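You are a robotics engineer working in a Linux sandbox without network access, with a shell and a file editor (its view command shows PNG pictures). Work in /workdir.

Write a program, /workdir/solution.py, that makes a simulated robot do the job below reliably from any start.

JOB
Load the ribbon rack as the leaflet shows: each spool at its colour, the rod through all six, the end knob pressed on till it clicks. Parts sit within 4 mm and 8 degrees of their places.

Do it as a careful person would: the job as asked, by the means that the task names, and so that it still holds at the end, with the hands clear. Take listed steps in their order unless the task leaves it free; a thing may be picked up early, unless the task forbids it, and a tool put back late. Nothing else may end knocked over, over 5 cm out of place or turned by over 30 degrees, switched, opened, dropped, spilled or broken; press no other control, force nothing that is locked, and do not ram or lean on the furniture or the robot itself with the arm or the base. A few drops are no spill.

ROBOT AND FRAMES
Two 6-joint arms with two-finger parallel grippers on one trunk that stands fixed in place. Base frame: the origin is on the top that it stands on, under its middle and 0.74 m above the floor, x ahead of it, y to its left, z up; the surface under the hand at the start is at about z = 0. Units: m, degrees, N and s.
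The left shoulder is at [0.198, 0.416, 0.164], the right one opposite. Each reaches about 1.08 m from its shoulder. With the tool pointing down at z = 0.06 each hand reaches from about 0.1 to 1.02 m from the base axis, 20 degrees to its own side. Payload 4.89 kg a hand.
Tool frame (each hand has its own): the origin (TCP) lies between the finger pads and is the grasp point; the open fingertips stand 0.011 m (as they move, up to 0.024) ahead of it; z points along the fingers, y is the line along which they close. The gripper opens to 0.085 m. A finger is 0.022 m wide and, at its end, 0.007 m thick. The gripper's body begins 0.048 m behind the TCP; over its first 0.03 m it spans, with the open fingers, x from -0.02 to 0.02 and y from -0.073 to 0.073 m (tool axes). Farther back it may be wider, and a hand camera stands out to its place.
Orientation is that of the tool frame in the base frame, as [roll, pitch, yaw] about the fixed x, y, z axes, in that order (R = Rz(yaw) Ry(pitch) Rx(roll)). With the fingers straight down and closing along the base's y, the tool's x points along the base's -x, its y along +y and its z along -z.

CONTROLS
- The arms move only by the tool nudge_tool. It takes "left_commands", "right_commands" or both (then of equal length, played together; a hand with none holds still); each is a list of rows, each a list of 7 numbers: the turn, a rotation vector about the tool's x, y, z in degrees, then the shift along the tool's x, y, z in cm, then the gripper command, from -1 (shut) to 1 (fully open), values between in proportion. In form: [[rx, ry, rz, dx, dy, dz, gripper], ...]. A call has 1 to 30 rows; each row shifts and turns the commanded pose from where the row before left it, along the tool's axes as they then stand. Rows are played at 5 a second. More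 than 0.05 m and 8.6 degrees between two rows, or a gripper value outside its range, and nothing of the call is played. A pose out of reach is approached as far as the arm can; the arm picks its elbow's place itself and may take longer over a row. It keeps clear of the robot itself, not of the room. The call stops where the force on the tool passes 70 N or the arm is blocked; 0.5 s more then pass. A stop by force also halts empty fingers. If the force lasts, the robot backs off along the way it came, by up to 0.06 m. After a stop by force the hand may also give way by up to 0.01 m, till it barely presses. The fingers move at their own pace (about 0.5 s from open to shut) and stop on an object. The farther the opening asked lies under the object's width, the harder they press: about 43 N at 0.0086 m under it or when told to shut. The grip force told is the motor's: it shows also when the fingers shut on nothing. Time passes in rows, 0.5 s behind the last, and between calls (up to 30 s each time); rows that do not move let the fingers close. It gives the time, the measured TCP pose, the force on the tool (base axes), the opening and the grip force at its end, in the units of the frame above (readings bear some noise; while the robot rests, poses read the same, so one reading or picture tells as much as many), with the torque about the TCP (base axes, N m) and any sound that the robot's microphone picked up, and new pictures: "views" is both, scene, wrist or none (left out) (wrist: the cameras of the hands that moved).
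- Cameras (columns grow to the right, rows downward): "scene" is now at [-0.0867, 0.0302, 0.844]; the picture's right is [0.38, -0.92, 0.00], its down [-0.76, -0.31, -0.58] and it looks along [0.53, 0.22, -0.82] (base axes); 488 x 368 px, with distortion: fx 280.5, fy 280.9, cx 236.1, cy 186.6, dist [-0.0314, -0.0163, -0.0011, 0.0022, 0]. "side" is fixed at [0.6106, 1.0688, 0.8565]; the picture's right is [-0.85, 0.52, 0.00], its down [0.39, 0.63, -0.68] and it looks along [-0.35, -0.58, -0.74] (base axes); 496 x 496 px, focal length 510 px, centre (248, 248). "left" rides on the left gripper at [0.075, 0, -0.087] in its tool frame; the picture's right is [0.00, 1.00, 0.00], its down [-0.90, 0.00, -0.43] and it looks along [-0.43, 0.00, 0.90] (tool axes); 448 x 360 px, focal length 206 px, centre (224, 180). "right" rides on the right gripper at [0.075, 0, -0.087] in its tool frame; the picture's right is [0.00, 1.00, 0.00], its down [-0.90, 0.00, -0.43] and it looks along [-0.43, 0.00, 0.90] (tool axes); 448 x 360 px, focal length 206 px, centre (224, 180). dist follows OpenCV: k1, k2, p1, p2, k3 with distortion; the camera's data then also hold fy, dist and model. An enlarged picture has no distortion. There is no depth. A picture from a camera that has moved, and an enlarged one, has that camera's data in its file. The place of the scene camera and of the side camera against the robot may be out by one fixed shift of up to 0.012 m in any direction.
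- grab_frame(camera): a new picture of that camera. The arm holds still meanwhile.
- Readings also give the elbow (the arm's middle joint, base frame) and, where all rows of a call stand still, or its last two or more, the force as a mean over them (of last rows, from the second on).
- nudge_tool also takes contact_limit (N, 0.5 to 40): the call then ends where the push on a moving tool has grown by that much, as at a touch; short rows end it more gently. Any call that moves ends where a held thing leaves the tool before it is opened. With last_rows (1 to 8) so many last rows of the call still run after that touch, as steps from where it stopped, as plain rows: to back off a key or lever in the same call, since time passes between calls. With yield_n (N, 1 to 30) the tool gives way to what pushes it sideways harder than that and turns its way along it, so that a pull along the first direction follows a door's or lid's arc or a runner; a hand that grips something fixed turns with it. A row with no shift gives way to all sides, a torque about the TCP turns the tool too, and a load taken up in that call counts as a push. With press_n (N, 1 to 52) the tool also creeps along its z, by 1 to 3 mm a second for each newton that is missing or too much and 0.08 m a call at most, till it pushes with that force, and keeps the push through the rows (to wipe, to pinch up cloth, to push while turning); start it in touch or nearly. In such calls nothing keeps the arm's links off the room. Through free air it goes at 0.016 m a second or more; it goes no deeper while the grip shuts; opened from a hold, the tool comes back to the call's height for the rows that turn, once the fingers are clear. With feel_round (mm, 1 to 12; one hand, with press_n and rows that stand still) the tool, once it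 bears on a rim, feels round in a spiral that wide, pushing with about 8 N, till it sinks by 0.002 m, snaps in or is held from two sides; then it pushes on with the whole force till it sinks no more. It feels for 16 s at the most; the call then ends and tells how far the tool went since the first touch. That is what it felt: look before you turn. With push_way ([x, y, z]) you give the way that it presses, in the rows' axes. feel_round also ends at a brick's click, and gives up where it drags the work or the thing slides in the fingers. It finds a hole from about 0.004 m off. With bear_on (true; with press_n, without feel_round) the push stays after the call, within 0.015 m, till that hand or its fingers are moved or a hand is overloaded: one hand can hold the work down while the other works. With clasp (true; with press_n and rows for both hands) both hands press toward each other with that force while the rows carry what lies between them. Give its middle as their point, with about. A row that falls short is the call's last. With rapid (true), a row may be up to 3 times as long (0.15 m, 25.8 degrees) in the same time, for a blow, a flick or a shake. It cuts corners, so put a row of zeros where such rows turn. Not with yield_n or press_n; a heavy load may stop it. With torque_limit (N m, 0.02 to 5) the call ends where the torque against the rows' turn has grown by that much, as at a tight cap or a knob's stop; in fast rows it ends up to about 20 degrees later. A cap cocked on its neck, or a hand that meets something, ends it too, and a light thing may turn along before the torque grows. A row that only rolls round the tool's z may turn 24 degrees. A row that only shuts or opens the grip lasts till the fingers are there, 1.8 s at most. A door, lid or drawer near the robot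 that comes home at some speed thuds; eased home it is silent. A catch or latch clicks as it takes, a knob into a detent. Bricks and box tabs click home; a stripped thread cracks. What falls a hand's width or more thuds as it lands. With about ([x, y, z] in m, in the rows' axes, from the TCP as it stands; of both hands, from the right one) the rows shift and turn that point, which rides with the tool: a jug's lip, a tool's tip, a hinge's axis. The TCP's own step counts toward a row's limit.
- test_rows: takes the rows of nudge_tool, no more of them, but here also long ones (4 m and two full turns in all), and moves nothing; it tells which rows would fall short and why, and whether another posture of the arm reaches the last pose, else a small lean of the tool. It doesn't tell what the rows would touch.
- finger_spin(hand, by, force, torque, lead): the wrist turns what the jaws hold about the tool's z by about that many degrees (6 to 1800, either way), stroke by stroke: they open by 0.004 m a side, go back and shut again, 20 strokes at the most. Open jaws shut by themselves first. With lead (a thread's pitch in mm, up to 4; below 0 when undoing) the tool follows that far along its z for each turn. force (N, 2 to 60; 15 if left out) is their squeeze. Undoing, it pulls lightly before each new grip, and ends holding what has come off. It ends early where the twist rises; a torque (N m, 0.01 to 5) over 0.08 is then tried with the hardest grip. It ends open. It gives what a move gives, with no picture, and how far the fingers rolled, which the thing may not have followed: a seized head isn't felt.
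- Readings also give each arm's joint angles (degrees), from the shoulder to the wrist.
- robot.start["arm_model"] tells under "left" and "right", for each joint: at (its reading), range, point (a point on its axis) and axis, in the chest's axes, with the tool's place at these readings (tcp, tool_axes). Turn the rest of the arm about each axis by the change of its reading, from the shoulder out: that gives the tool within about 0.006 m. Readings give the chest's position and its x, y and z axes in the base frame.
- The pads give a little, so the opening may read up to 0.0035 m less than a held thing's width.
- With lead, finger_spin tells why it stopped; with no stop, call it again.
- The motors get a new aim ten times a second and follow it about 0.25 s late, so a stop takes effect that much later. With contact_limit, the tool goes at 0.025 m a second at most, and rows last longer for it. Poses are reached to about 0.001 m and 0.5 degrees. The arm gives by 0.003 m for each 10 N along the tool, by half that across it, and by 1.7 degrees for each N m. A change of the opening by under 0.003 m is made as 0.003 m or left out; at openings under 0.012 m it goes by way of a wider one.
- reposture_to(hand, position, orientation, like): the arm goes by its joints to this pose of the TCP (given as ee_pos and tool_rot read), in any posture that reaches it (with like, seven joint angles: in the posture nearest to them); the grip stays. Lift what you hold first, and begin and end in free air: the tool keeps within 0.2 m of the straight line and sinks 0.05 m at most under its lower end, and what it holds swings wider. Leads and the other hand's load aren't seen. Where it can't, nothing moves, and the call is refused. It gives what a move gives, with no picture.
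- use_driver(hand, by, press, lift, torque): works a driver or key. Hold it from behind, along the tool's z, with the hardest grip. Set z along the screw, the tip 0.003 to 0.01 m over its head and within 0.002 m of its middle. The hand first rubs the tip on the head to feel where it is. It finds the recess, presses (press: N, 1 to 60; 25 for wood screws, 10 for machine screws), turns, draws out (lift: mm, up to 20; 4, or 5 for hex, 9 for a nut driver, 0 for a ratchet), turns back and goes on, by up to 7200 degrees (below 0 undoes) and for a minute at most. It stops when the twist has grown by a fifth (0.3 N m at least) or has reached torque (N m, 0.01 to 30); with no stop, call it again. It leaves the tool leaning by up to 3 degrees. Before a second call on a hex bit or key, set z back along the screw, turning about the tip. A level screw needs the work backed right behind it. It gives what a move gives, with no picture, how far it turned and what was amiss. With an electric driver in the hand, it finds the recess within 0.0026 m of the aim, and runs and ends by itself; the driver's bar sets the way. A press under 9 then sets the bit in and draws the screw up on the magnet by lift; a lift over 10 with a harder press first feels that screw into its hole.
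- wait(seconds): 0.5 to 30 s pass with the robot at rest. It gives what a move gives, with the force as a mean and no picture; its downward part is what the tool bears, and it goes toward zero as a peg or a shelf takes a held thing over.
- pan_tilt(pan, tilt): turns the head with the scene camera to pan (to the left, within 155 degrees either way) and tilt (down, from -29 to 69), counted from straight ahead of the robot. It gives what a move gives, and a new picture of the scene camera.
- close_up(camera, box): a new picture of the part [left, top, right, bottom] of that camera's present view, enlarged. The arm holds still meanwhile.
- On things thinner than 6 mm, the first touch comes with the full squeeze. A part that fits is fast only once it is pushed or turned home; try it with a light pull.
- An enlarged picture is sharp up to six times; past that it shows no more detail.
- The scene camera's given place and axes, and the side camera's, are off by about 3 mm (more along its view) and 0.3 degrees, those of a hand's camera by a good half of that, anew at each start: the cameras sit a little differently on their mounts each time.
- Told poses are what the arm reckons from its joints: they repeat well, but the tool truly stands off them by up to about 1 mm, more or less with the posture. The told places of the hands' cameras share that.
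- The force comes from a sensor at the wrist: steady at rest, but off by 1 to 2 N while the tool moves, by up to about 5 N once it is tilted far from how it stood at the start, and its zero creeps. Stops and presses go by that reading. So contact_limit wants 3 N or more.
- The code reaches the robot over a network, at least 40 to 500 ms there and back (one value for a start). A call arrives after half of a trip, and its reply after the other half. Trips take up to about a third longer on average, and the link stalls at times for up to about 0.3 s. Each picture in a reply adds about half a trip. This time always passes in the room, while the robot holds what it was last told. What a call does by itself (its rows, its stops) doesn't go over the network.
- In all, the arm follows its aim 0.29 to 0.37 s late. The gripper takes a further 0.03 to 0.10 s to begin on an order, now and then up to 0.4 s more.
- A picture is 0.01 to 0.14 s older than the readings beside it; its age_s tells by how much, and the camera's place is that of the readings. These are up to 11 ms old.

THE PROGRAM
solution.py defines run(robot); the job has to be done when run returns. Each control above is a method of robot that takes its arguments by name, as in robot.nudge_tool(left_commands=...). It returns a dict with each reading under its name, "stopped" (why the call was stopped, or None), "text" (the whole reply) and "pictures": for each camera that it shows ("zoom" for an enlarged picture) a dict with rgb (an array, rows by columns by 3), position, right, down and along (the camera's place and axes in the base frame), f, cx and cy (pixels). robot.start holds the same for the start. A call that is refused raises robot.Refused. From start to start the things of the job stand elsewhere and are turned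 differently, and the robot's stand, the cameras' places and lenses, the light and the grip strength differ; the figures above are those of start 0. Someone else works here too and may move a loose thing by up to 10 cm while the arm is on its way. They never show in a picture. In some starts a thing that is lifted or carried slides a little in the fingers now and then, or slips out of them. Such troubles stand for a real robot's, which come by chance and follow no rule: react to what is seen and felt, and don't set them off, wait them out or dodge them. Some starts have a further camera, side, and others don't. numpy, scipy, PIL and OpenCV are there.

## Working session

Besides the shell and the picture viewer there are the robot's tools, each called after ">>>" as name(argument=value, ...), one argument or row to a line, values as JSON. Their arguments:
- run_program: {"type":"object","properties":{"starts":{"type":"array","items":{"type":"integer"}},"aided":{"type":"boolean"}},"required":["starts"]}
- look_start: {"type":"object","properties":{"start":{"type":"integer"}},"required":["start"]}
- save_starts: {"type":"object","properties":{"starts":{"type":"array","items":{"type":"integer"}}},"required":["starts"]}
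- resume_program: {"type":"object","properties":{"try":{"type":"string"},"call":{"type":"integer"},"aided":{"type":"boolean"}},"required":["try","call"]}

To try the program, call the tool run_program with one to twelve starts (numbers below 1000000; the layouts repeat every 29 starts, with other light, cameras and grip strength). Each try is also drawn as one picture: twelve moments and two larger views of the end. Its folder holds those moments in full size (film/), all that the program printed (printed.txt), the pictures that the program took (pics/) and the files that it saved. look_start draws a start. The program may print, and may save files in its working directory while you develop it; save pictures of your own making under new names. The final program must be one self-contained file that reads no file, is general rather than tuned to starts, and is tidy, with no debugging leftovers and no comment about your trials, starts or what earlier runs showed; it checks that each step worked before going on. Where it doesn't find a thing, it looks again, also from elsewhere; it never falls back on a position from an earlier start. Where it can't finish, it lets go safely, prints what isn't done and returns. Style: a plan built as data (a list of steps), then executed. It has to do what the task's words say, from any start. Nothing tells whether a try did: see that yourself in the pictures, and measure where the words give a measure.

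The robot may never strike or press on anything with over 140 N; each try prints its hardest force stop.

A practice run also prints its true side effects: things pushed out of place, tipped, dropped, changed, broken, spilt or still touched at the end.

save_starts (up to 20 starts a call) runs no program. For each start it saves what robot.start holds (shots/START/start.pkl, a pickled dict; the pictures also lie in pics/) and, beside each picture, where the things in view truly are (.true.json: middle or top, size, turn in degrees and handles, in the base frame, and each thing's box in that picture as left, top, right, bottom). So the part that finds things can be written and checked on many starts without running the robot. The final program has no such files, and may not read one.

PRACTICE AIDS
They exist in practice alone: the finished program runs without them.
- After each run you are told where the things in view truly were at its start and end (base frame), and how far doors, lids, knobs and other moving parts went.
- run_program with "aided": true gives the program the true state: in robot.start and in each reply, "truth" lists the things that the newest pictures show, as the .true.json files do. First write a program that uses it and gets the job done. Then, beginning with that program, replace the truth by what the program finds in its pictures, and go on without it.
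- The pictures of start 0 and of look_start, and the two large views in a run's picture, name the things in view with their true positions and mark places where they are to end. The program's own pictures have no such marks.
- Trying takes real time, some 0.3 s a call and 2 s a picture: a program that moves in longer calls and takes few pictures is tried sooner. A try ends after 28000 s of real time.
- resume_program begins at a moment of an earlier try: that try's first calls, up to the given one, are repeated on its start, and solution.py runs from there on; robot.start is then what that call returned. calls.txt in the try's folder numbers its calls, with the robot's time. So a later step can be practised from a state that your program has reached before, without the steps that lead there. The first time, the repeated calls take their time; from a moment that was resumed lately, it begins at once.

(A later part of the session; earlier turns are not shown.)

```bash
cd /workdir && cat src/i_job.py src/j_plan.py devwrap.py build.sh resume.sh
```

```text
# ---------------------------------------------------------------- the steps of the job

class Job(Worker):
    """Each step looks at how things stand, does what is left of it and checks the result."""

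    def find_work(self):
        body, table = self.body, self.table
        body.play({hand: straight(body.aim[hand], raised(body.aim[hand], max(0.0, 0.4 - body.aim[hand][2, 3])), 0.04)
                   for hand in HANDS})
        pictures = []
        for x, y in ((0.3, 0.35), (0.34, 0.15), (0.26, 0.5)):
            for hand, side in (("right", -1), ("left", 1)):
                self.travel(hand, downward(x, side * y, 0.4))
                pictures.append(self.eyes.wide(hand))
            board = find_board(pictures)
            leaflet = None if board is None else find_leaflet(pictures, board)
            if leaflet is not None:
                table.board, table.leaflet = board, leaflet
                return
        raise Trouble("the board and its leaflet are not to be seen")

    def overviews(self):
        """Ever more pictures of the board, first from straight above and then from other sides."""
        (front, back), _ = self.table.area()
        for yaw, lean, spread in ((0, 0, 0.2), (180, 15, 0.3), (90, 0, 0.12), (-90, 0, 0.36)):
            pictures = []
            for y in (-spread, spread):
                middle = np.array([(front + back) / 2, self.table.board[1, 3] + y, BOARD_TOP])
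                try:
                    hand, pose = self.planner.view(middle, 0.44, yaws=yaw + np.array([0, -25, 25]), leans=(lean,))
                except Trouble:
                    continue
                sight = as_balls(line(middle, middle + 0.3 * UP, 4), 0.15)
                if room_between(sight, self.body.standing(OTHER[hand])) < 0:
                    self.park(OTHER[hand], np.vstack([sight, self.body.outline(hand, pose[None])[0]]))
                self.travel(hand, pose)
                corners = middle + [(x, y, 0) for x in (-0.19, 0.19) for y in (-0.24, 0.24)]
                pictures.append(self.eyes.close(hand, corners))
            if pictures:
                yield pictures

    def survey(self, names=("rack", "rod", "knob", *COLOURS)):
        """Find every part that is neither held nor fitted."""
        table = self.table
        missing = [name for name in names if name not in table.fitted]
        table.surveyed = False
        for pictures in self.overviews():
            for name in list(missing):
                pose = self.locate(name, pictures, table.area())
                if pose is not None:
                    table.loose[name] = pose
                    missing.remove(name)
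            if not missing:
                break
        for name in missing:
            if name != "rack":
                table.loose.pop(name, None)
        if "rest" not in table.loose and "rod" in table.loose:
            rod = table.loose["rod"]
            x, y, _ = place(rod @ shift(z=-ROD_LENGTH / 2))
            table.loose["rest"] = frame((x, y, BOARD_TOP), UP, np.cross(axis(rod), UP))
        table.surveyed = "rack" not in missing and len(names) > 1
        if "rack" in missing:
            raise Trouble("the rack is not to be seen")

    def calibrate(self, hand):
        """Learn how the hand's camera sits on its mount, from the rack's dots seen from all sides."""
        if "rack" not in self.table.loose:
            self.survey(["rack"])
        self.inspect("rack", 0.26, hands=[hand])
        rack = self.table.pose("rack")
        dots, pictures = key_points("rack", rack), []
        options = self.planner.views(hand, dots.mean(0), 0.24, range(0, 360, 15), (0, -25, 25))
        options = [(cost, pose) for cost, pose in options if np.isfinite(cost)]
        for yaw in (-135, -45, 45, 135):
            wanted = downward(0, 0, 0, yaw)
            pose, = self.planner.cheapest([(cost + np.linalg.norm(rotation_between(pose, wanted)) / 25, pose)
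                                           for cost, pose in options], "look at the rack")
            self.travel(hand, pose)
            pictures.append(self.eyes.close(hand, dots))
        rack, found, mount = fit(pictures, shapes_of("rack"), rack, (0.01, 0.01, 0.5 * MM, 0, 0, 3), 6 * MM,
                                 mount_freedom=(2 * MM,) * 3 + (0.2,) * 3)
        if np.mean(found) < 0.7:
            raise Trouble("the views of the rack do not agree")
        self.table.loose["rack"], self.eyes.mount[hand] = rack, self.eyes.mount[hand] @ mount

    def turn_rack(self):
        """Stand the rack across the board, its purple end to the right, where both ends can be reached."""
        for _ in range(4):
            self.inspect("rack")
            move = self.planner.rack_move()
            if move is None:
                return
            hand, grip, goal = move
            if self.take(hand, "rack", grip, Planner.RACK_OPENING, 2 * RAIL_HALF_WIDTH):
                self.rise(hand, 0.02)
                self.set_down(hand, goal, Planner.RACK_OPENING)
        raise Trouble("the rack does not come to stand where both its ends can be reached")

    def load_spool(self, colour):
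        """Stand the spool on its rim, take it from above and lower it into the slot at its dot."""
        for _ in range(6):
            if colour not in self.table.loose:
                raise Trouble(f"the {colour} spool is not to be seen")
            if abs(axis(self.table.pose(colour))[2]) > 0.3:
                hand, grip, stand = self.planner.standing_up(colour)
                if self.take(hand, colour, grip, Planner.SPOOL_OPENING, 2 * SPOOL_RADIUS):
                    self.rise(hand, 0.035)
                    self.set_down(hand, stand, Planner.SPOOL_OPENING)
            else:
                hand, grip = self.planner.seating(colour)
                if self.take(hand, colour, grip, Planner.SPOOL_OPENING, 2 * SPOOL_RADIUS):
                    self.rise(hand, 0.02)
                    return self.seat_spool(hand, colour)
        raise Trouble(f"the {colour} spool does not stay in place")

    def seat_spool(self, hand, colour):
        body, table = self.body, self.table
        for _ in range(4):
            over = self.planner.over_slot(colour, table.pose("rack"))
            self.travel(hand, raised(over, 0.074), [over])
            if self.measure_at_slot(hand, colour) > 5 * MM:
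                continue
            rack, (_, held) = table.pose("rack"), self.held[hand]
            goal = self.planner.over_slot(colour, rack)
            goal = frame(place(rack @ seat(colour)), goal[:3, 0], -UP) @ inverse(
                frame(place(held), axis(held) * np.sign(axis(held)[0]), UP))
            inward = shift(*1.5 * MM * goal[:3, 0] * (colour in ("red", "purple")))
            self.approach(hand, inward @ raised(goal, 0.06))
            if not body.feel(hand, inward @ raised(goal, 0.021), 4.0):
                self.settle(hand, raised(goal, 0.021))
                body.feel(hand, raised(body.aim[hand], -0.026), 4.0, 2.5 * MM)
            if body.pose(hand)[2, 3] - goal[2, 3] < 3 * MM:
                break
            body.slide(hand, raised(body.aim[hand], 0.06), 0.015)
        else:
            raise Trouble(f"the {colour} spool does not go down into its slot")
        self.release(hand, 0.068)
        table.fitted[colour] = seat(colour)
        body.slide(hand, raised(body.aim[hand], 0.03), 0.01)
        self.rise(hand, 0.05)

    def measure_at_slot(self, hand, colour):
        """Measure the held spool and the rack in one picture. Returns how far the rack had moved."""
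        tool, rack, (_, held) = self.body.pose(hand), self.table.pose("rack"), self.held[hand]
        dots = key_points("rack", rack)
        near = dots[np.argsort(np.linalg.norm(dots - place(tool @ shift(0.045)), axis=1))[:4]]
        picture = self.eyes.close(hand, np.vstack([near, key_points(colour, tool @ held)]), 8 * MM)
        spool, found, _ = fit([picture], shapes_of(colour), tool @ held, (3 * MM, 0.5 * MM, 2 * MM, 0, 4, 0.5),
                              axes=tool[:3, :3])
        if max(found) < 0.6:
            raise Trouble(f"the {colour} spool is not seen in the fingers")
        self.hold(hand, colour, inverse(tool) @ spool)
        pose, found, _ = fit([picture], shapes_of("rack"), rack, (5 * MM, 5 * MM, 0, 0, 0, 3), 5 * MM)
        if np.sum(np.greater(found, 0.6)) < 2:
            self.inspect("rack", 0.3, hands=[hand])
            return np.inf
        self.table.loose["rack"] = pose
        return np.linalg.norm(key_points("rack", pose) - dots, axis=1).max()

    def start_rod(self):
        """Take the rod by its shaft and slide its first half in from the purple end."""
        body, table, planner = self.body, self.table, self.planner
        if "rod" not in table.loose:
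            raise Trouble("the rod is not to be seen")
        self.inspect("rod", 0.24, hands=["right"], yaws=np.add.outer(
            yaw_of(frame((0, 0, 0), UP, axis(table.pose("rod")))) + np.array([-90, 90]), [0, -20, 20]).ravel())
        rod, rack = table.pose("rod"), table.pose("rack")
        grips = [(planner.cost("right", planner.rod_grip(rod, sign), [Planner.ROD_OPENING], ["rod"])[0]
                  + planner.cost("right", planner.threading(rack, sign), [Planner.ROD_OPENING], ["rod"]).max(), sign)
                 for sign in (1, -1)]
        sign, = planner.cheapest(grips, "take the rod")
        self.take("right", "rod", planner.rod_grip(rod, sign), Planner.ROD_OPENING, 2 * ROD_RADIUS, look=False)
        self.rise("right", 0.03)
        self.line_up_rod(sign)
        self.brace_rack()
        rack = table.pose("rack")
        _, held = self.held["right"]
        before, inside = (self.with_part_at(rack @ on_rod_axis(PLATE_OUTER - depth), held)
                          for depth in (-4 * MM, Planner.ROD_FIRST_DEPTH))
        self.approach("right", before)
        self.settle("right", before, 0.6 * MM, place(held))
        body.feel("right", shift(*place(inside) - place(before)) @ body.aim["right"], 8.0)
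        tip = place(inverse(rack) @ body.pose("right") @ held)[0]
        if tip > PLATE_OUTER - Planner.ROD_FIRST_DEPTH + 0.02:
            raise Trouble("the rod does not slide in")
        self.release("right", Planner.ROD_OPENING)
        table.fitted["rod"] = on_rod_axis(tip)
        self.rise("right", 0.05)

    @staticmethod
    def with_part_at(goal, held):
        """The tool's pose that brings a held round part to the goal, with the fingers pointing down."""
        return frame(place(goal), axis(goal), -UP) @ inverse(frame(place(held), axis(held), UP))

    def line_up_rod(self, sign):
        """Hold the rod before the purple plate and measure it against the rack with the other hand's camera."""
        body, table = self.body, self.table
        rack = table.pose("rack")
        before, inside = self.planner.threading(rack, sign)
        self.travel("right", raised(before, 0.03), [before, inside])
        self.approach("right", before)
        tool, (_, held) = body.pose("right"), self.held["right"]
        rod = tool @ held
        shaft = apply(rod, line((0, 0, -0.13), (0, 0, 0), 8))
        points = np.vstack([shaft, key_points("rack", rack)[2:]])
        behind = solids_of("rest", table.pose("rest")) + solids_of("rack", rack)
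        pictures = []
        for leans in ((0, 12), (-25, -35, 50, 60)):
            options = []
            for cost, pose in self.planner.views("left", points.mean(0), 0.22, range(0, 360, 15), leans,
                                                 body.standing("right")):
                sight = unit(shaft - apply(pose, CAMERA_PLACE))
                clear = room_around(as_balls(np.vstack([shaft + s * sight for s in np.arange(0.01, 0.09, 0.01)])), behind)
                options.append((cost + 3 * np.abs(sight @ axis(rod)).mean() + 2 * (clear < 0.012)
                                + self.planner.effort("left", pose), pose))
            self.travel("left", *self.planner.cheapest(options, "look at the rod"), other_stays=True)
            pictures.append(self.eyes.close("left", points))
        rack, found, _ = fit(pictures, shapes_of("rack"), rack, (5 * MM, 5 * MM, 0.5 * MM, 0, 0, 3), 6 * MM)
        if np.sum(np.greater(found, 0.6)) < 4:
            raise Trouble("the rack is not where it was")
        rod, found, _ = fit(pictures, lambda _: [("wood", 1, rod_end(0.13)), ("wood", 1, rod_end(0.02))], rod,
                            (5 * MM, 3 * MM, 8 * MM, 0.7, 3, 0), 0.012, frame(place(rod), axis(rod), UP)[:3, :3])
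        if np.mean(found) < 0.5:
            raise Trouble("the rod is not seen in the fingers")
        table.loose["rack"] = rack
        self.hold("right", "rod", inverse(tool) @ rod)

    def brace_rack(self):
        """Set the left fingers behind the red plate, on both sides of its hole."""
        rack = self.table.pose("rack")
        brace = shift(*-1.5 * MM * rack[:3, 0]) @ self.planner.brace(rack)
        clear = shift(*-8 * MM * rack[:3, 0]) @ brace
        self.body.set_opening("left", Planner.ROD_OPENING)
        self.travel("left", raised(clear, Planner.HOVER), [clear], other_stays=True)
        self.approach("left", clear)
        self.body.feel("left", brace, self.TOUCH, 2 * MM)

    def measure_rod_head(self):
        """Measure the rack, and how far the rod is in, with the right hand's camera."""
        body, table = self.body, self.table
        head = table.pose("rod") @ shift(z=KNOB_HALF - ROD_LENGTH)
        points = np.vstack([key_points("knob", head), key_points("rack", table.pose("rack"))[2:]])
        options = self.planner.views("right", (points.min(0) + points.max(0)) / 2, 0.24, others=body.standing("left"))
        self.travel("right", *self.planner.cheapest([(cost + self.planner.effort("right", pose), pose)
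                                                     for cost, pose in options], "look at the rod"), other_stays=True)
        picture = self.eyes.close("right", points, 0.025)
        rack, found, _ = fit([picture], shapes_of("rack"), table.pose("rack"), (5 * MM, 5 * MM, 0, 0, 0, 3), 6 * MM)
        if np.sum(np.greater(found, 0.6)) < 3:
            raise Trouble("the rack is not where it was")
        table.loose["rack"] = rack
        for offset in (0, -0.012, 0.012, -0.024, 0.024):
            rod, found, _ = fit([picture], lambda camera: shapes_of("rod")(camera)[:1], table.pose("rod") @ shift(z=offset),
                                (0.01, 2 * MM, 0, 0, 0, 0), axes=rack[:3, :3])
            if found[0] > 0.5:
                table.fitted["rod"] = inverse(rack) @ rod
                return place(table.fitted["rod"])[0] - place(ROD_HOME)[0]
        raise Trouble("the rod's head is not to be seen")

    def push_rod(self):
        """Take the rod by its head and push it on, held level, until the head lies on the purple plate."""
        body, table = self.body, self.table
        left = self.measure_rod_head()
        rack = table.pose("rack")
        grip = self.planner.head_grip(table.pose("rod"))
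        body.set_opening("right", Planner.KNOB_OPENING)
        self.travel("right", raised(grip, 0.05), [grip], other_stays=True)
        self.approach("right", grip)
        self.settle("right", grip, 0.6 * MM)
        if abs(body.set_opening("right", 0.0) - 2 * KNOB_RADIUS) > 3 * MM:
            raise Trouble("the fingers miss the rod's head")
        start, home = body.pose("right"), shift(*-left * rack[:3, 0]) @ body.aim["right"]
        for aside, down in ((0, 0.5), (0, 1.5), (0, -1), (1, 0.5), (-1, 0.5), (0, 2.5)):
            goal = shift(*rack[:3, :3] @ [-4 * MM, aside * MM, -down * MM]) @ home
            body.feel("right", goal, 12.0)
            short = left + (place(body.pose("right")) - place(start)) @ rack[:3, 0]
            if short < 1.5 * MM:
                break
            self.body.slide("right", shift(*(short + 0.012) * rack[:3, 0]) @ goal, 5 * MM)
        table.fitted["rod"] = ROD_HOME @ shift(z=-max(short, 0))
        body.set_opening("right", Planner.KNOB_OPENING)
        body.slide("left", shift(*-8 * MM * rack[:3, 0]) @ body.aim["left"], 4 * MM)
        for hand in HANDS:
            self.rise(hand, Planner.HOVER)
        left = self.measure_rod_head()
        if left > 2 * MM:
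            raise Trouble(f"the rod sticks {left / MM:.0f} mm short of its place")

    def take_knob(self):
        for _ in range(4):
            if "knob" not in self.table.loose:
                raise Trouble("the knob is not to be seen")
            options = []
            for lean in (55, 48, 62):
                cost, grip = self.planner.leaning_grips("left", "knob", lean, Planner.KNOB_OPENING)
                options.append((cost + abs(lean - 55) / 30, grip))
            if self.take("left", "knob", *self.planner.cheapest(options, "take the knob"), Planner.KNOB_OPENING,
                         2 * KNOB_RADIUS):
                return self.rise("left", 0.04)
        raise Trouble("the knob does not stay in place")

    def back_rod(self):
        """Set the right fingers behind the rod's head."""
        body = self.body
        body.set_opening("right", Planner.ROD_OPENING)
        self.inspect("rack", hands=["right"])
        rack, home = self.table.pose("rack"), place(ROD_HOME)[0] + ROD_LENGTH
        behind = self.planner.pusher(rack, home + 0.012)
        body.set_opening("right", 0.0)
        self.travel("right", raised(behind, Planner.HOVER), [behind])
        self.approach("right", behind)
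        body.feel("right", self.planner.pusher(rack, home + 0.5 * MM), self.TOUCH, 2 * MM)

    def offer_knob(self):
        body, table = self.body, self.table
        _, held = self.held["left"]
        rack = table.pose("rack")
        options = self.planner.views("left", key_points("rack", rack)[:4].mean(0), 0.24, others=body.standing("right"))
        self.travel("left", *self.planner.cheapest([(cost + self.planner.effort("left", pose), pose)
                                                    for cost, pose in options], "look at the rack"), other_stays=True)
        self.measure("left", "rack")
        self.eyes.close("left", key_points("knob", body.pose("left") @ held))
        rack = table.pose("rack")
        near = self.with_part_at(rack @ KNOB_HOME @ shift(z=-0.03), held)
        self.travel("left", raised(near, 0.03), [near], other_stays=True)
        self.eyes.wide("left")
        tool = body.pose("left")
        picture = self.eyes.close("left", key_points("knob", tool @ held))
        knob, found, _ = fit([picture], shapes_of("knob"), tool @ held, (2 * MM, 0.5 * MM, 2 * MM, 0, 3, 0),
                             5 * MM, tool[:3, :3])
        self.hold("left", "knob", inverse(tool) @ knob)
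        _, held = self.held["left"]
        near = self.with_part_at(rack @ KNOB_HOME @ shift(z=-0.018), held)
        self.approach("left", near)
        self.settle("left", near, 0.4 * MM, place(held))
        self.eyes.wide("left")


# ---------------------------------------------------------------- the plan

PLAN = [
    ("find the board", Job.find_work),
    *[(f"check the {hand} camera", Job.calibrate, hand) for hand in HANDS],
    ("find the parts", Job.survey),
    ("stand the rack where both ends can be reached", Job.turn_rack),
    *[(f"put the {colour} spool at its dot", Job.load_spool, colour) for colour in COLOURS],
    ("start the rod in the purple end", Job.start_rod),
    ("push the rod through", Job.push_rod),
    ("take the knob", Job.take_knob),
    ("back the rod", Job.back_rod),
    ("offer the knob", Job.offer_knob),
]


def run(robot):
    job = Job(robot)
    for number, (what, step, *arguments) in enumerate(PLAN):
        try:
            step(job, *arguments)
        except Trouble as trouble:
            print(f"Could not {what}: {trouble}")
            return


# ======== development logging (not part of the final file)
import time as _time, traceback as _tb
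_LOG = []
def _log(*a):
    with open("log.txt", "a") as f: print(*a, file=f)
def _pp(p):
    return "None" if p is None else f"{np.round(place(p) * 1000, 1).tolist()} z{np.round(axis(p), 3).tolist()} yaw {yaw_of(p):.1f}"
_N = [0]; _TRUTH = {}
_call = Body.call
def _logged_call(self, control, **k):
    _N[0] += 1
    r = _call(self, control, **k)
    for t in r.get("truth") or []:
        if isinstance(t, dict): _TRUTH[t["name"]] = t
    hs = [h for h in HANDS if h + "_commands" in k]
    opts = {a: b for a, b in k.items() if not a.endswith("_commands")}
    txt = " ".join(f"{h} x{len(k[h + '_commands'])} at {np.round(place(self.pose(h)) * 1000, 1).tolist()} miss {np.round((place(self.pose(h)) - place(self.aim[h])) * 1000, 1).tolist()} {np.linalg.norm(rotation_between(self.pose(h), self.aim[h])):.2f}deg F {np.round(self.force(h), 1).tolist()} w {self.opening(h) * 1000:.1f}" for h in hs)
    extra = [l for l in r["text"].split("\n") if any(w in l.lower() for w in ("sound", "click", "thud", "heard", "short"))]
    _log(f"  #{_N[0]} t={r.get('clock')} {'' if control == 'nudge_tool' else control} {str(opts).replace('contact_limit', 'cl') if opts else ''} {txt} {('STOP ' + r['stopped'].replace('the force on the tool changed by as much as was asked', 'touch')) if r.get('stopped') else ''} {extra or ''}")
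    return r
Body.call = _logged_call
_fit = fit
_DEPTH = [0]
def fit(pictures, shapes, guess, *a, **k):
    r = _fit(pictures, shapes, guess, *a, **k)
    if not _DEPTH[0]:
        _log(f"    fit {_pp(r[0])} moved {np.round((place(r[0]) - place(guess)) * 1000, 1).tolist()} found {[round(float(v), 2) for v in r[1]] if len(r[1]) < 9 else round(float(np.mean(r[1])), 2)}" + (f" mount {np.round(place(r[2]) * 1000, 2).tolist()} {np.round(rotation_between(np.eye(4), r[2]), 2).tolist()}" if "mount_freedom" in k else ""))
    return r
_locate = Worker.locate
def _logged_locate(self, name, pictures, area):
    _DEPTH[0] += 1
    try: r = _locate(self, name, pictures, area)
    finally: _DEPTH[0] -= 1
    t = _TRUTH.get({"rack": "ribbon rack", "rod": "spool rod", "knob": "rod end knob"}.get(name, name + " ribbon spool"))
    e = ""
    if t and r is not None:
        c = r @ {"rack": shift(0, -0.0055, 0.031), "rod": shift(z=-ROD_LENGTH / 2)}.get(name, np.eye(4))
        e = f"ERR {np.round((place(c) - t['centre']) * 1000, 1).tolist()} true yaw {t['yaw']} tilt {t['tilt']}"
    _log(f"    locate {name}: {_pp(r)} {e}")
    return r
Worker.locate = _logged_locate
_tinit = Trouble.__init__
def _logged_trouble(self, *a):
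    _log("!! TROUBLE", *a); _tinit(self, *a)
Trouble.__init__ = _logged_trouble
import pickle as _pickle, base64 as _b64, zlib as _zlib
def _save(job, what):
    b = job.body
    st = dict(what=what, table=job.table.__dict__, mount=job.eyes.mount, asked=b.asked, held=job.held, aim=b.aim, n=_N[0],
              start={k: v for k, v in _START[0].items() if k not in ("truth", "pictures", "text")},
              pics={h: {k: v for k, v in _START[0]["pictures"][h].items() if k != "rgb"} for h in HANDS})
    with open(f"state_{_N[0]:03d}.pkl", "wb") as f: _pickle.dump(st, f)
_START = [None]; _RESUME = None
_jinit = Job.__init__
def _job_init(self, robot):
    if _RESUME is None:
        _START[0] = robot.start
        return _jinit(self, robot)
    st = _pickle.loads(_zlib.decompress(_b64.b64decode(_RESUME)))
    class Fake: pass
    fake = Fake(); fake.start = _START[0] = dict(st["start"], pictures={h: dict(p, rgb=np.zeros((360, 448, 3))) for h, p in st["pics"].items()})
    _jinit(self, fake)
    b = self.body; b.robot = robot; b.asked, b.aim = st["asked"], st["aim"]
    self.table.__dict__.update(st["table"]); self.eyes.mount = st["mount"]; _N[0] = st["n"]
    for h, v in st["held"].items():
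        if v: self.hold(h, *v)
    b.call("wait", seconds=0.5)
    del PLAN[:[p[0] for p in PLAN].index(st["what"])]
Job.__init__ = _job_init
def _wrap_step(what, step):
    def f(job, *a):
        _log(f"== {what} (call {_N[0]}, cpu {_time.process_time():.0f})"); _JOB[0] = job
        _save(job, what)
        return step(job, *a)
    return f
_JOB = [None]
PLAN = [(w, _wrap_step(w, s), *a) for w, s, *a in PLAN]
PLAN.append(("end", _wrap_step("end", lambda job: None)))
#!/bin/bash
# ./build.sh dev | final
cd /workdir
if [ "$1" = final ]; then cat src/*.py > solution.py; else cat src/*.py devwrap.py $2 > solution.py; fi
python3 -c "import ast;ast.parse(open('solution.py').read())" && wc -l solution.py
#!/bin/bash
# ./resume.sh RUN CALL [extra.py]: dev build that restores the state saved at that call
cd /workdir; ./build.sh dev $3
python3 -c "
import zlib,base64
print('_RESUME = %r' % base64.b64encode(zlib.compress(open('runs/$1/state_%03d.pkl' % $2,'rb').read())).decode())" >> solution.py
```

```bash
cd /workdir && ls runs/012_start24 runs/012_start24/pics && head -30 runs/012_start24/log.txt && cat mont.py && python3 mont.py 012_start24 "-8:" 4 448
```

```text
runs/012_start24:
calls.txt
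film
film.png
log.txt
pics
printed.txt
solution.py
state_258.pkl
state_271.pkl
state_279.pkl
state_286.pkl
state_295.pkl
state_320.pkl

runs/012_start24/pics:
304_zoom.json
304_zoom.png
316_zoom.json
316_zoom.png
319_zoom.json
319_zoom.png
327_zoom.json
327_zoom.png
334_zoom.json
334_zoom.png
335_zoom.json
335_zoom.png
337_left.json
337_left.png
338_zoom.json
338_zoom.png
341_left.json
341_left.png
366_left.json
366_left.png
367_right.json
367_right.png
  #258 t=489.0 wait {'seconds': 0.5}   
== push the rod through (call 258, cpu 1)
  #259 t=490.4   right x2 at [325.3, -69.3, 190.0] miss [-0.1, -0.0, -0.7] 0.47deg F [-0.1, -0.4, 0.3] w 30.0  
  #260 t=None close_up {'camera': 'right', 'box': [67, 0, 375, 247]}   
    fit [340.9, 71.4, 9.1] z[0.0, 0.0, 1.0] yaw -91.2 moved [0.4, 2.7, 0.0] found [1.0, 1.0, 1.0]
    fit [340.5, 79.1, 53.4] z[0.02, 1.0, 0.0] yaw -91.2 moved [-0.5, -1.8, 0.0] found [0.83]
  #261 t=491.9   right x1 at [325.4, -69.3, 189.7] miss [-0.0, -0.0, -1.0] 0.30deg F [0.0, -0.6, 0.6] w 46.0  
  #262 t=493.4   right x3 at [335.3, -162.8, 116.4] miss [-0.4, 0.1, -1.2] 0.53deg F [-0.1, -0.2, 0.6] w 46.0  
  #263 t=496.2  {'cl': 5.0} right x10 at [335.8, -162.7, 67.2] miss [0.1, 0.2, -0.4] 0.46deg F [-0.2, -0.3, 0.9] w 46.0  
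  #264 t=497.5   right x1 at [335.8, -162.7, 67.2] miss [0.1, 0.2, -0.4] 0.37deg F [-0.1, -0.6, 1.0] w 21.6  
  #265 t=503.1  {'cl': 12.0} right x24 at [337.9, -49.6, 66.9] miss [-0.1, -3.0, -0.2] 0.44deg F [0.6, -8.6, 2.0] w 21.2  
  #266 t=504.4   right x1 at [338.2, -47.7, 66.8] miss [0.2, -1.1, -0.3] 0.27deg F [-0.2, -0.5, 0.6] w 46.0  
  #267 t=505.6   left x2 at [343.6, 195.9, 64.7] miss [0.1, -0.2, -0.4] 0.25deg F [-0.1, -0.2, 1.3] w 30.4  
  #268 t=507.5   left x5 at [342.9, 195.8, 149.5] miss [-0.6, -0.3, -0.6] 0.27deg F [-0.1, 0.1, 0.0] w 30.4  
  #269 t=509.3   right x5 at [338.0, -47.5, 151.9] miss [-0.0, -0.9, -0.2] 0.27deg F [0.1, -0.5, 0.2] w 46.0  
  #270 t=511.0   right x4 at [336.1, -9.6, 190.7] miss [-0.1, -1.5, -0.0] 0.37deg F [-0.1, -0.4, 0.4] w 46.0  
  #271 t=None close_up {'camera': 'right', 'box': [95, 11, 350, 215]}   
    fit [340.7, 71.8, 9.1] z[0.0, 0.0, 1.0] yaw -91.1 moved [-0.1, 0.4, 0.0] found [1.0, 1.0, 1.0, 1.0, 1.0]
    fit [343.2, 192.2, 53.4] z[0.02, 1.0, 0.0] yaw -91.1 moved [0.1, 0.4, 0.0] found [0.5]
    fit [343.0, 179.9, 53.4] z[0.02, 1.0, 0.0] yaw -91.1 moved [0.1, 0.2, 0.0] found [0.41]
    fit [343.2, 192.2, 53.4] z[0.02, 1.0, 0.0] yaw -91.1 moved [-0.2, -11.5, 0.0] found [0.51]
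== take the knob (call 271, cpu 1)
  #272 t=512.7   left x1 at [343.0, 195.8, 149.3] miss [-0.5, -0.3, -0.8] 0.18deg F [-0.1, 0.3, 0.2] w 46.4  
  #273 t=515.7   left x11 at [424.4, 186.0, 120.0] miss [-0.6, 0.2, -0.4] 0.20deg F [0.6, -0.9, -1.6] w 46.4  
  #274 t=None close_up {'camera': 'left', 'box': [180, 213, 270, 285]}   
    locate knob: [416.3, 175.9, 20.0] z[0.0, -0.0, -1.0] yaw 0.0 ERR [0.3, -1.1, 0.0] true yaw 36.0 tilt 0
  #275 t=518.1  {'cl': 5.0} left x6 at [424.8, 186.2, 95.3] miss [-0.5, 0.2, -0.1] 0.19deg F [0.2, -0.9, -1.4] w 46.4  
  #276 t=521.4  {'cl': 5.0} left x12 at [424.3, 186.0, 35.0] miss [-1.0, 0.0, -0.4] 0.19deg F [0.4, -1.1, -1.1] w 46.4  
  #277 t=522.5  {'cl': 5.0} left x1 at [425.5, 186.4, 35.1] miss [-0.5, 0.5, -0.6] 0.19deg F [0.5, -0.9, -1.7] w 46.4  
  #278 t=524.4   left x1 at [425.5, 185.7, 35.1] miss [-0.5, -0.2, -0.6] 0.19deg F [0.3, -1.8, -1.3] w 21.6  
import sys,cv2,numpy as np,glob,os
def mont(fs,out,cols=4,w=448):
    ims=[]
    for f in fs:
        i=cv2.imread(f); i=cv2.resize(i,(w,int(w*360/448)),interpolation=cv2.INTER_CUBIC if i.shape[1]<w else cv2.INTER_AREA)
        ims.append(cv2.putText(i,os.path.basename(f)[:-4],(4,14),0,0.5,(0,0,255),1))
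    while len(ims)%cols: ims.append(ims[0]*0)
    cv2.imwrite(out,np.vstack([np.hstack(ims[i:i+cols]) for i in range(0,len(ims),cols)]))
if __name__=='__main__':
    run=sorted(glob.glob('runs/*'+sys.argv[1]+'*'))[-1]
    fs=[f for f in sorted(glob.glob(run+'/pics/*.png')) if not os.path.basename(f).startswith('000')]
    sel=eval('fs['+sys.argv[2]+']') if len(sys.argv)>2 else fs
    print(run,len(fs))
    mont(sel,'v/a.png',int(sys.argv[3]) if len(sys.argv)>3 else 4,int(sys.argv[4]) if len(sys.argv)>4 else 448)
runs/012_start24 11
```

View /workdir/v/a.png

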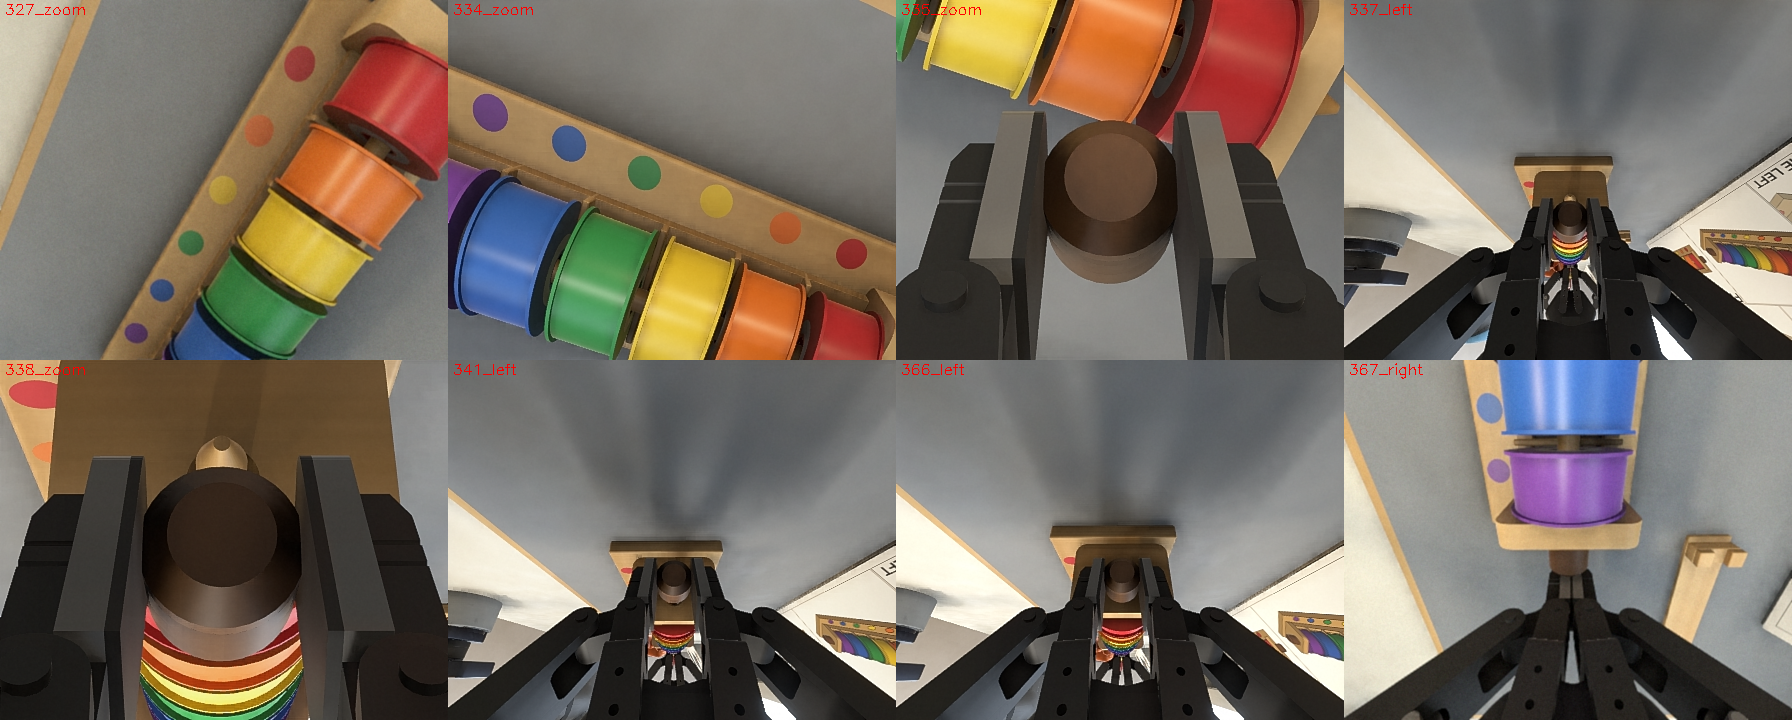

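```bash
cd /workdir && python3 mont.py 012_start24 ":3" 3 600; grep -n -i "snap" -r runs/012_start24/calls.txt | head; tail -3 runs/012_start24/calls.txt; cat dev.py; nproc; free -g | head -2
```

```text
runs/012_start24 11
318 575.6 s nudge_tool
319 575.8 s grab_frame
320 576.1 s grab_frame
"""offline helpers (development only)"""
import json,glob,pickle,os,numpy as np,cv2
def truth(start):
    out={}
    for f in sorted(glob.glob(f'shots/{start%29}/pics/*.true.json')):
        d=json.load(open(f))
        for t in (d if isinstance(d,list) else d.get('things',d)): out[t['name']]=t
    return out
def shot(f):
    c=json.load(open(f[:-4]+'.json')); c['rgb']=np.ascontiguousarray(cv2.imread(f)[:,:,::-1]); c['file']=f
    return c
def shots(run,pat='*'):
    r=sorted(glob.glob('runs/*'+run))[-1]
    return [shot(f) for f in sorted(glob.glob(r+'/pics/'+pat+'.png')) if not os.path.basename(f).startswith('000')]
2
               total        used        free      shared  buff/cache   available
Mem:               3           0           3           0           0           3
```

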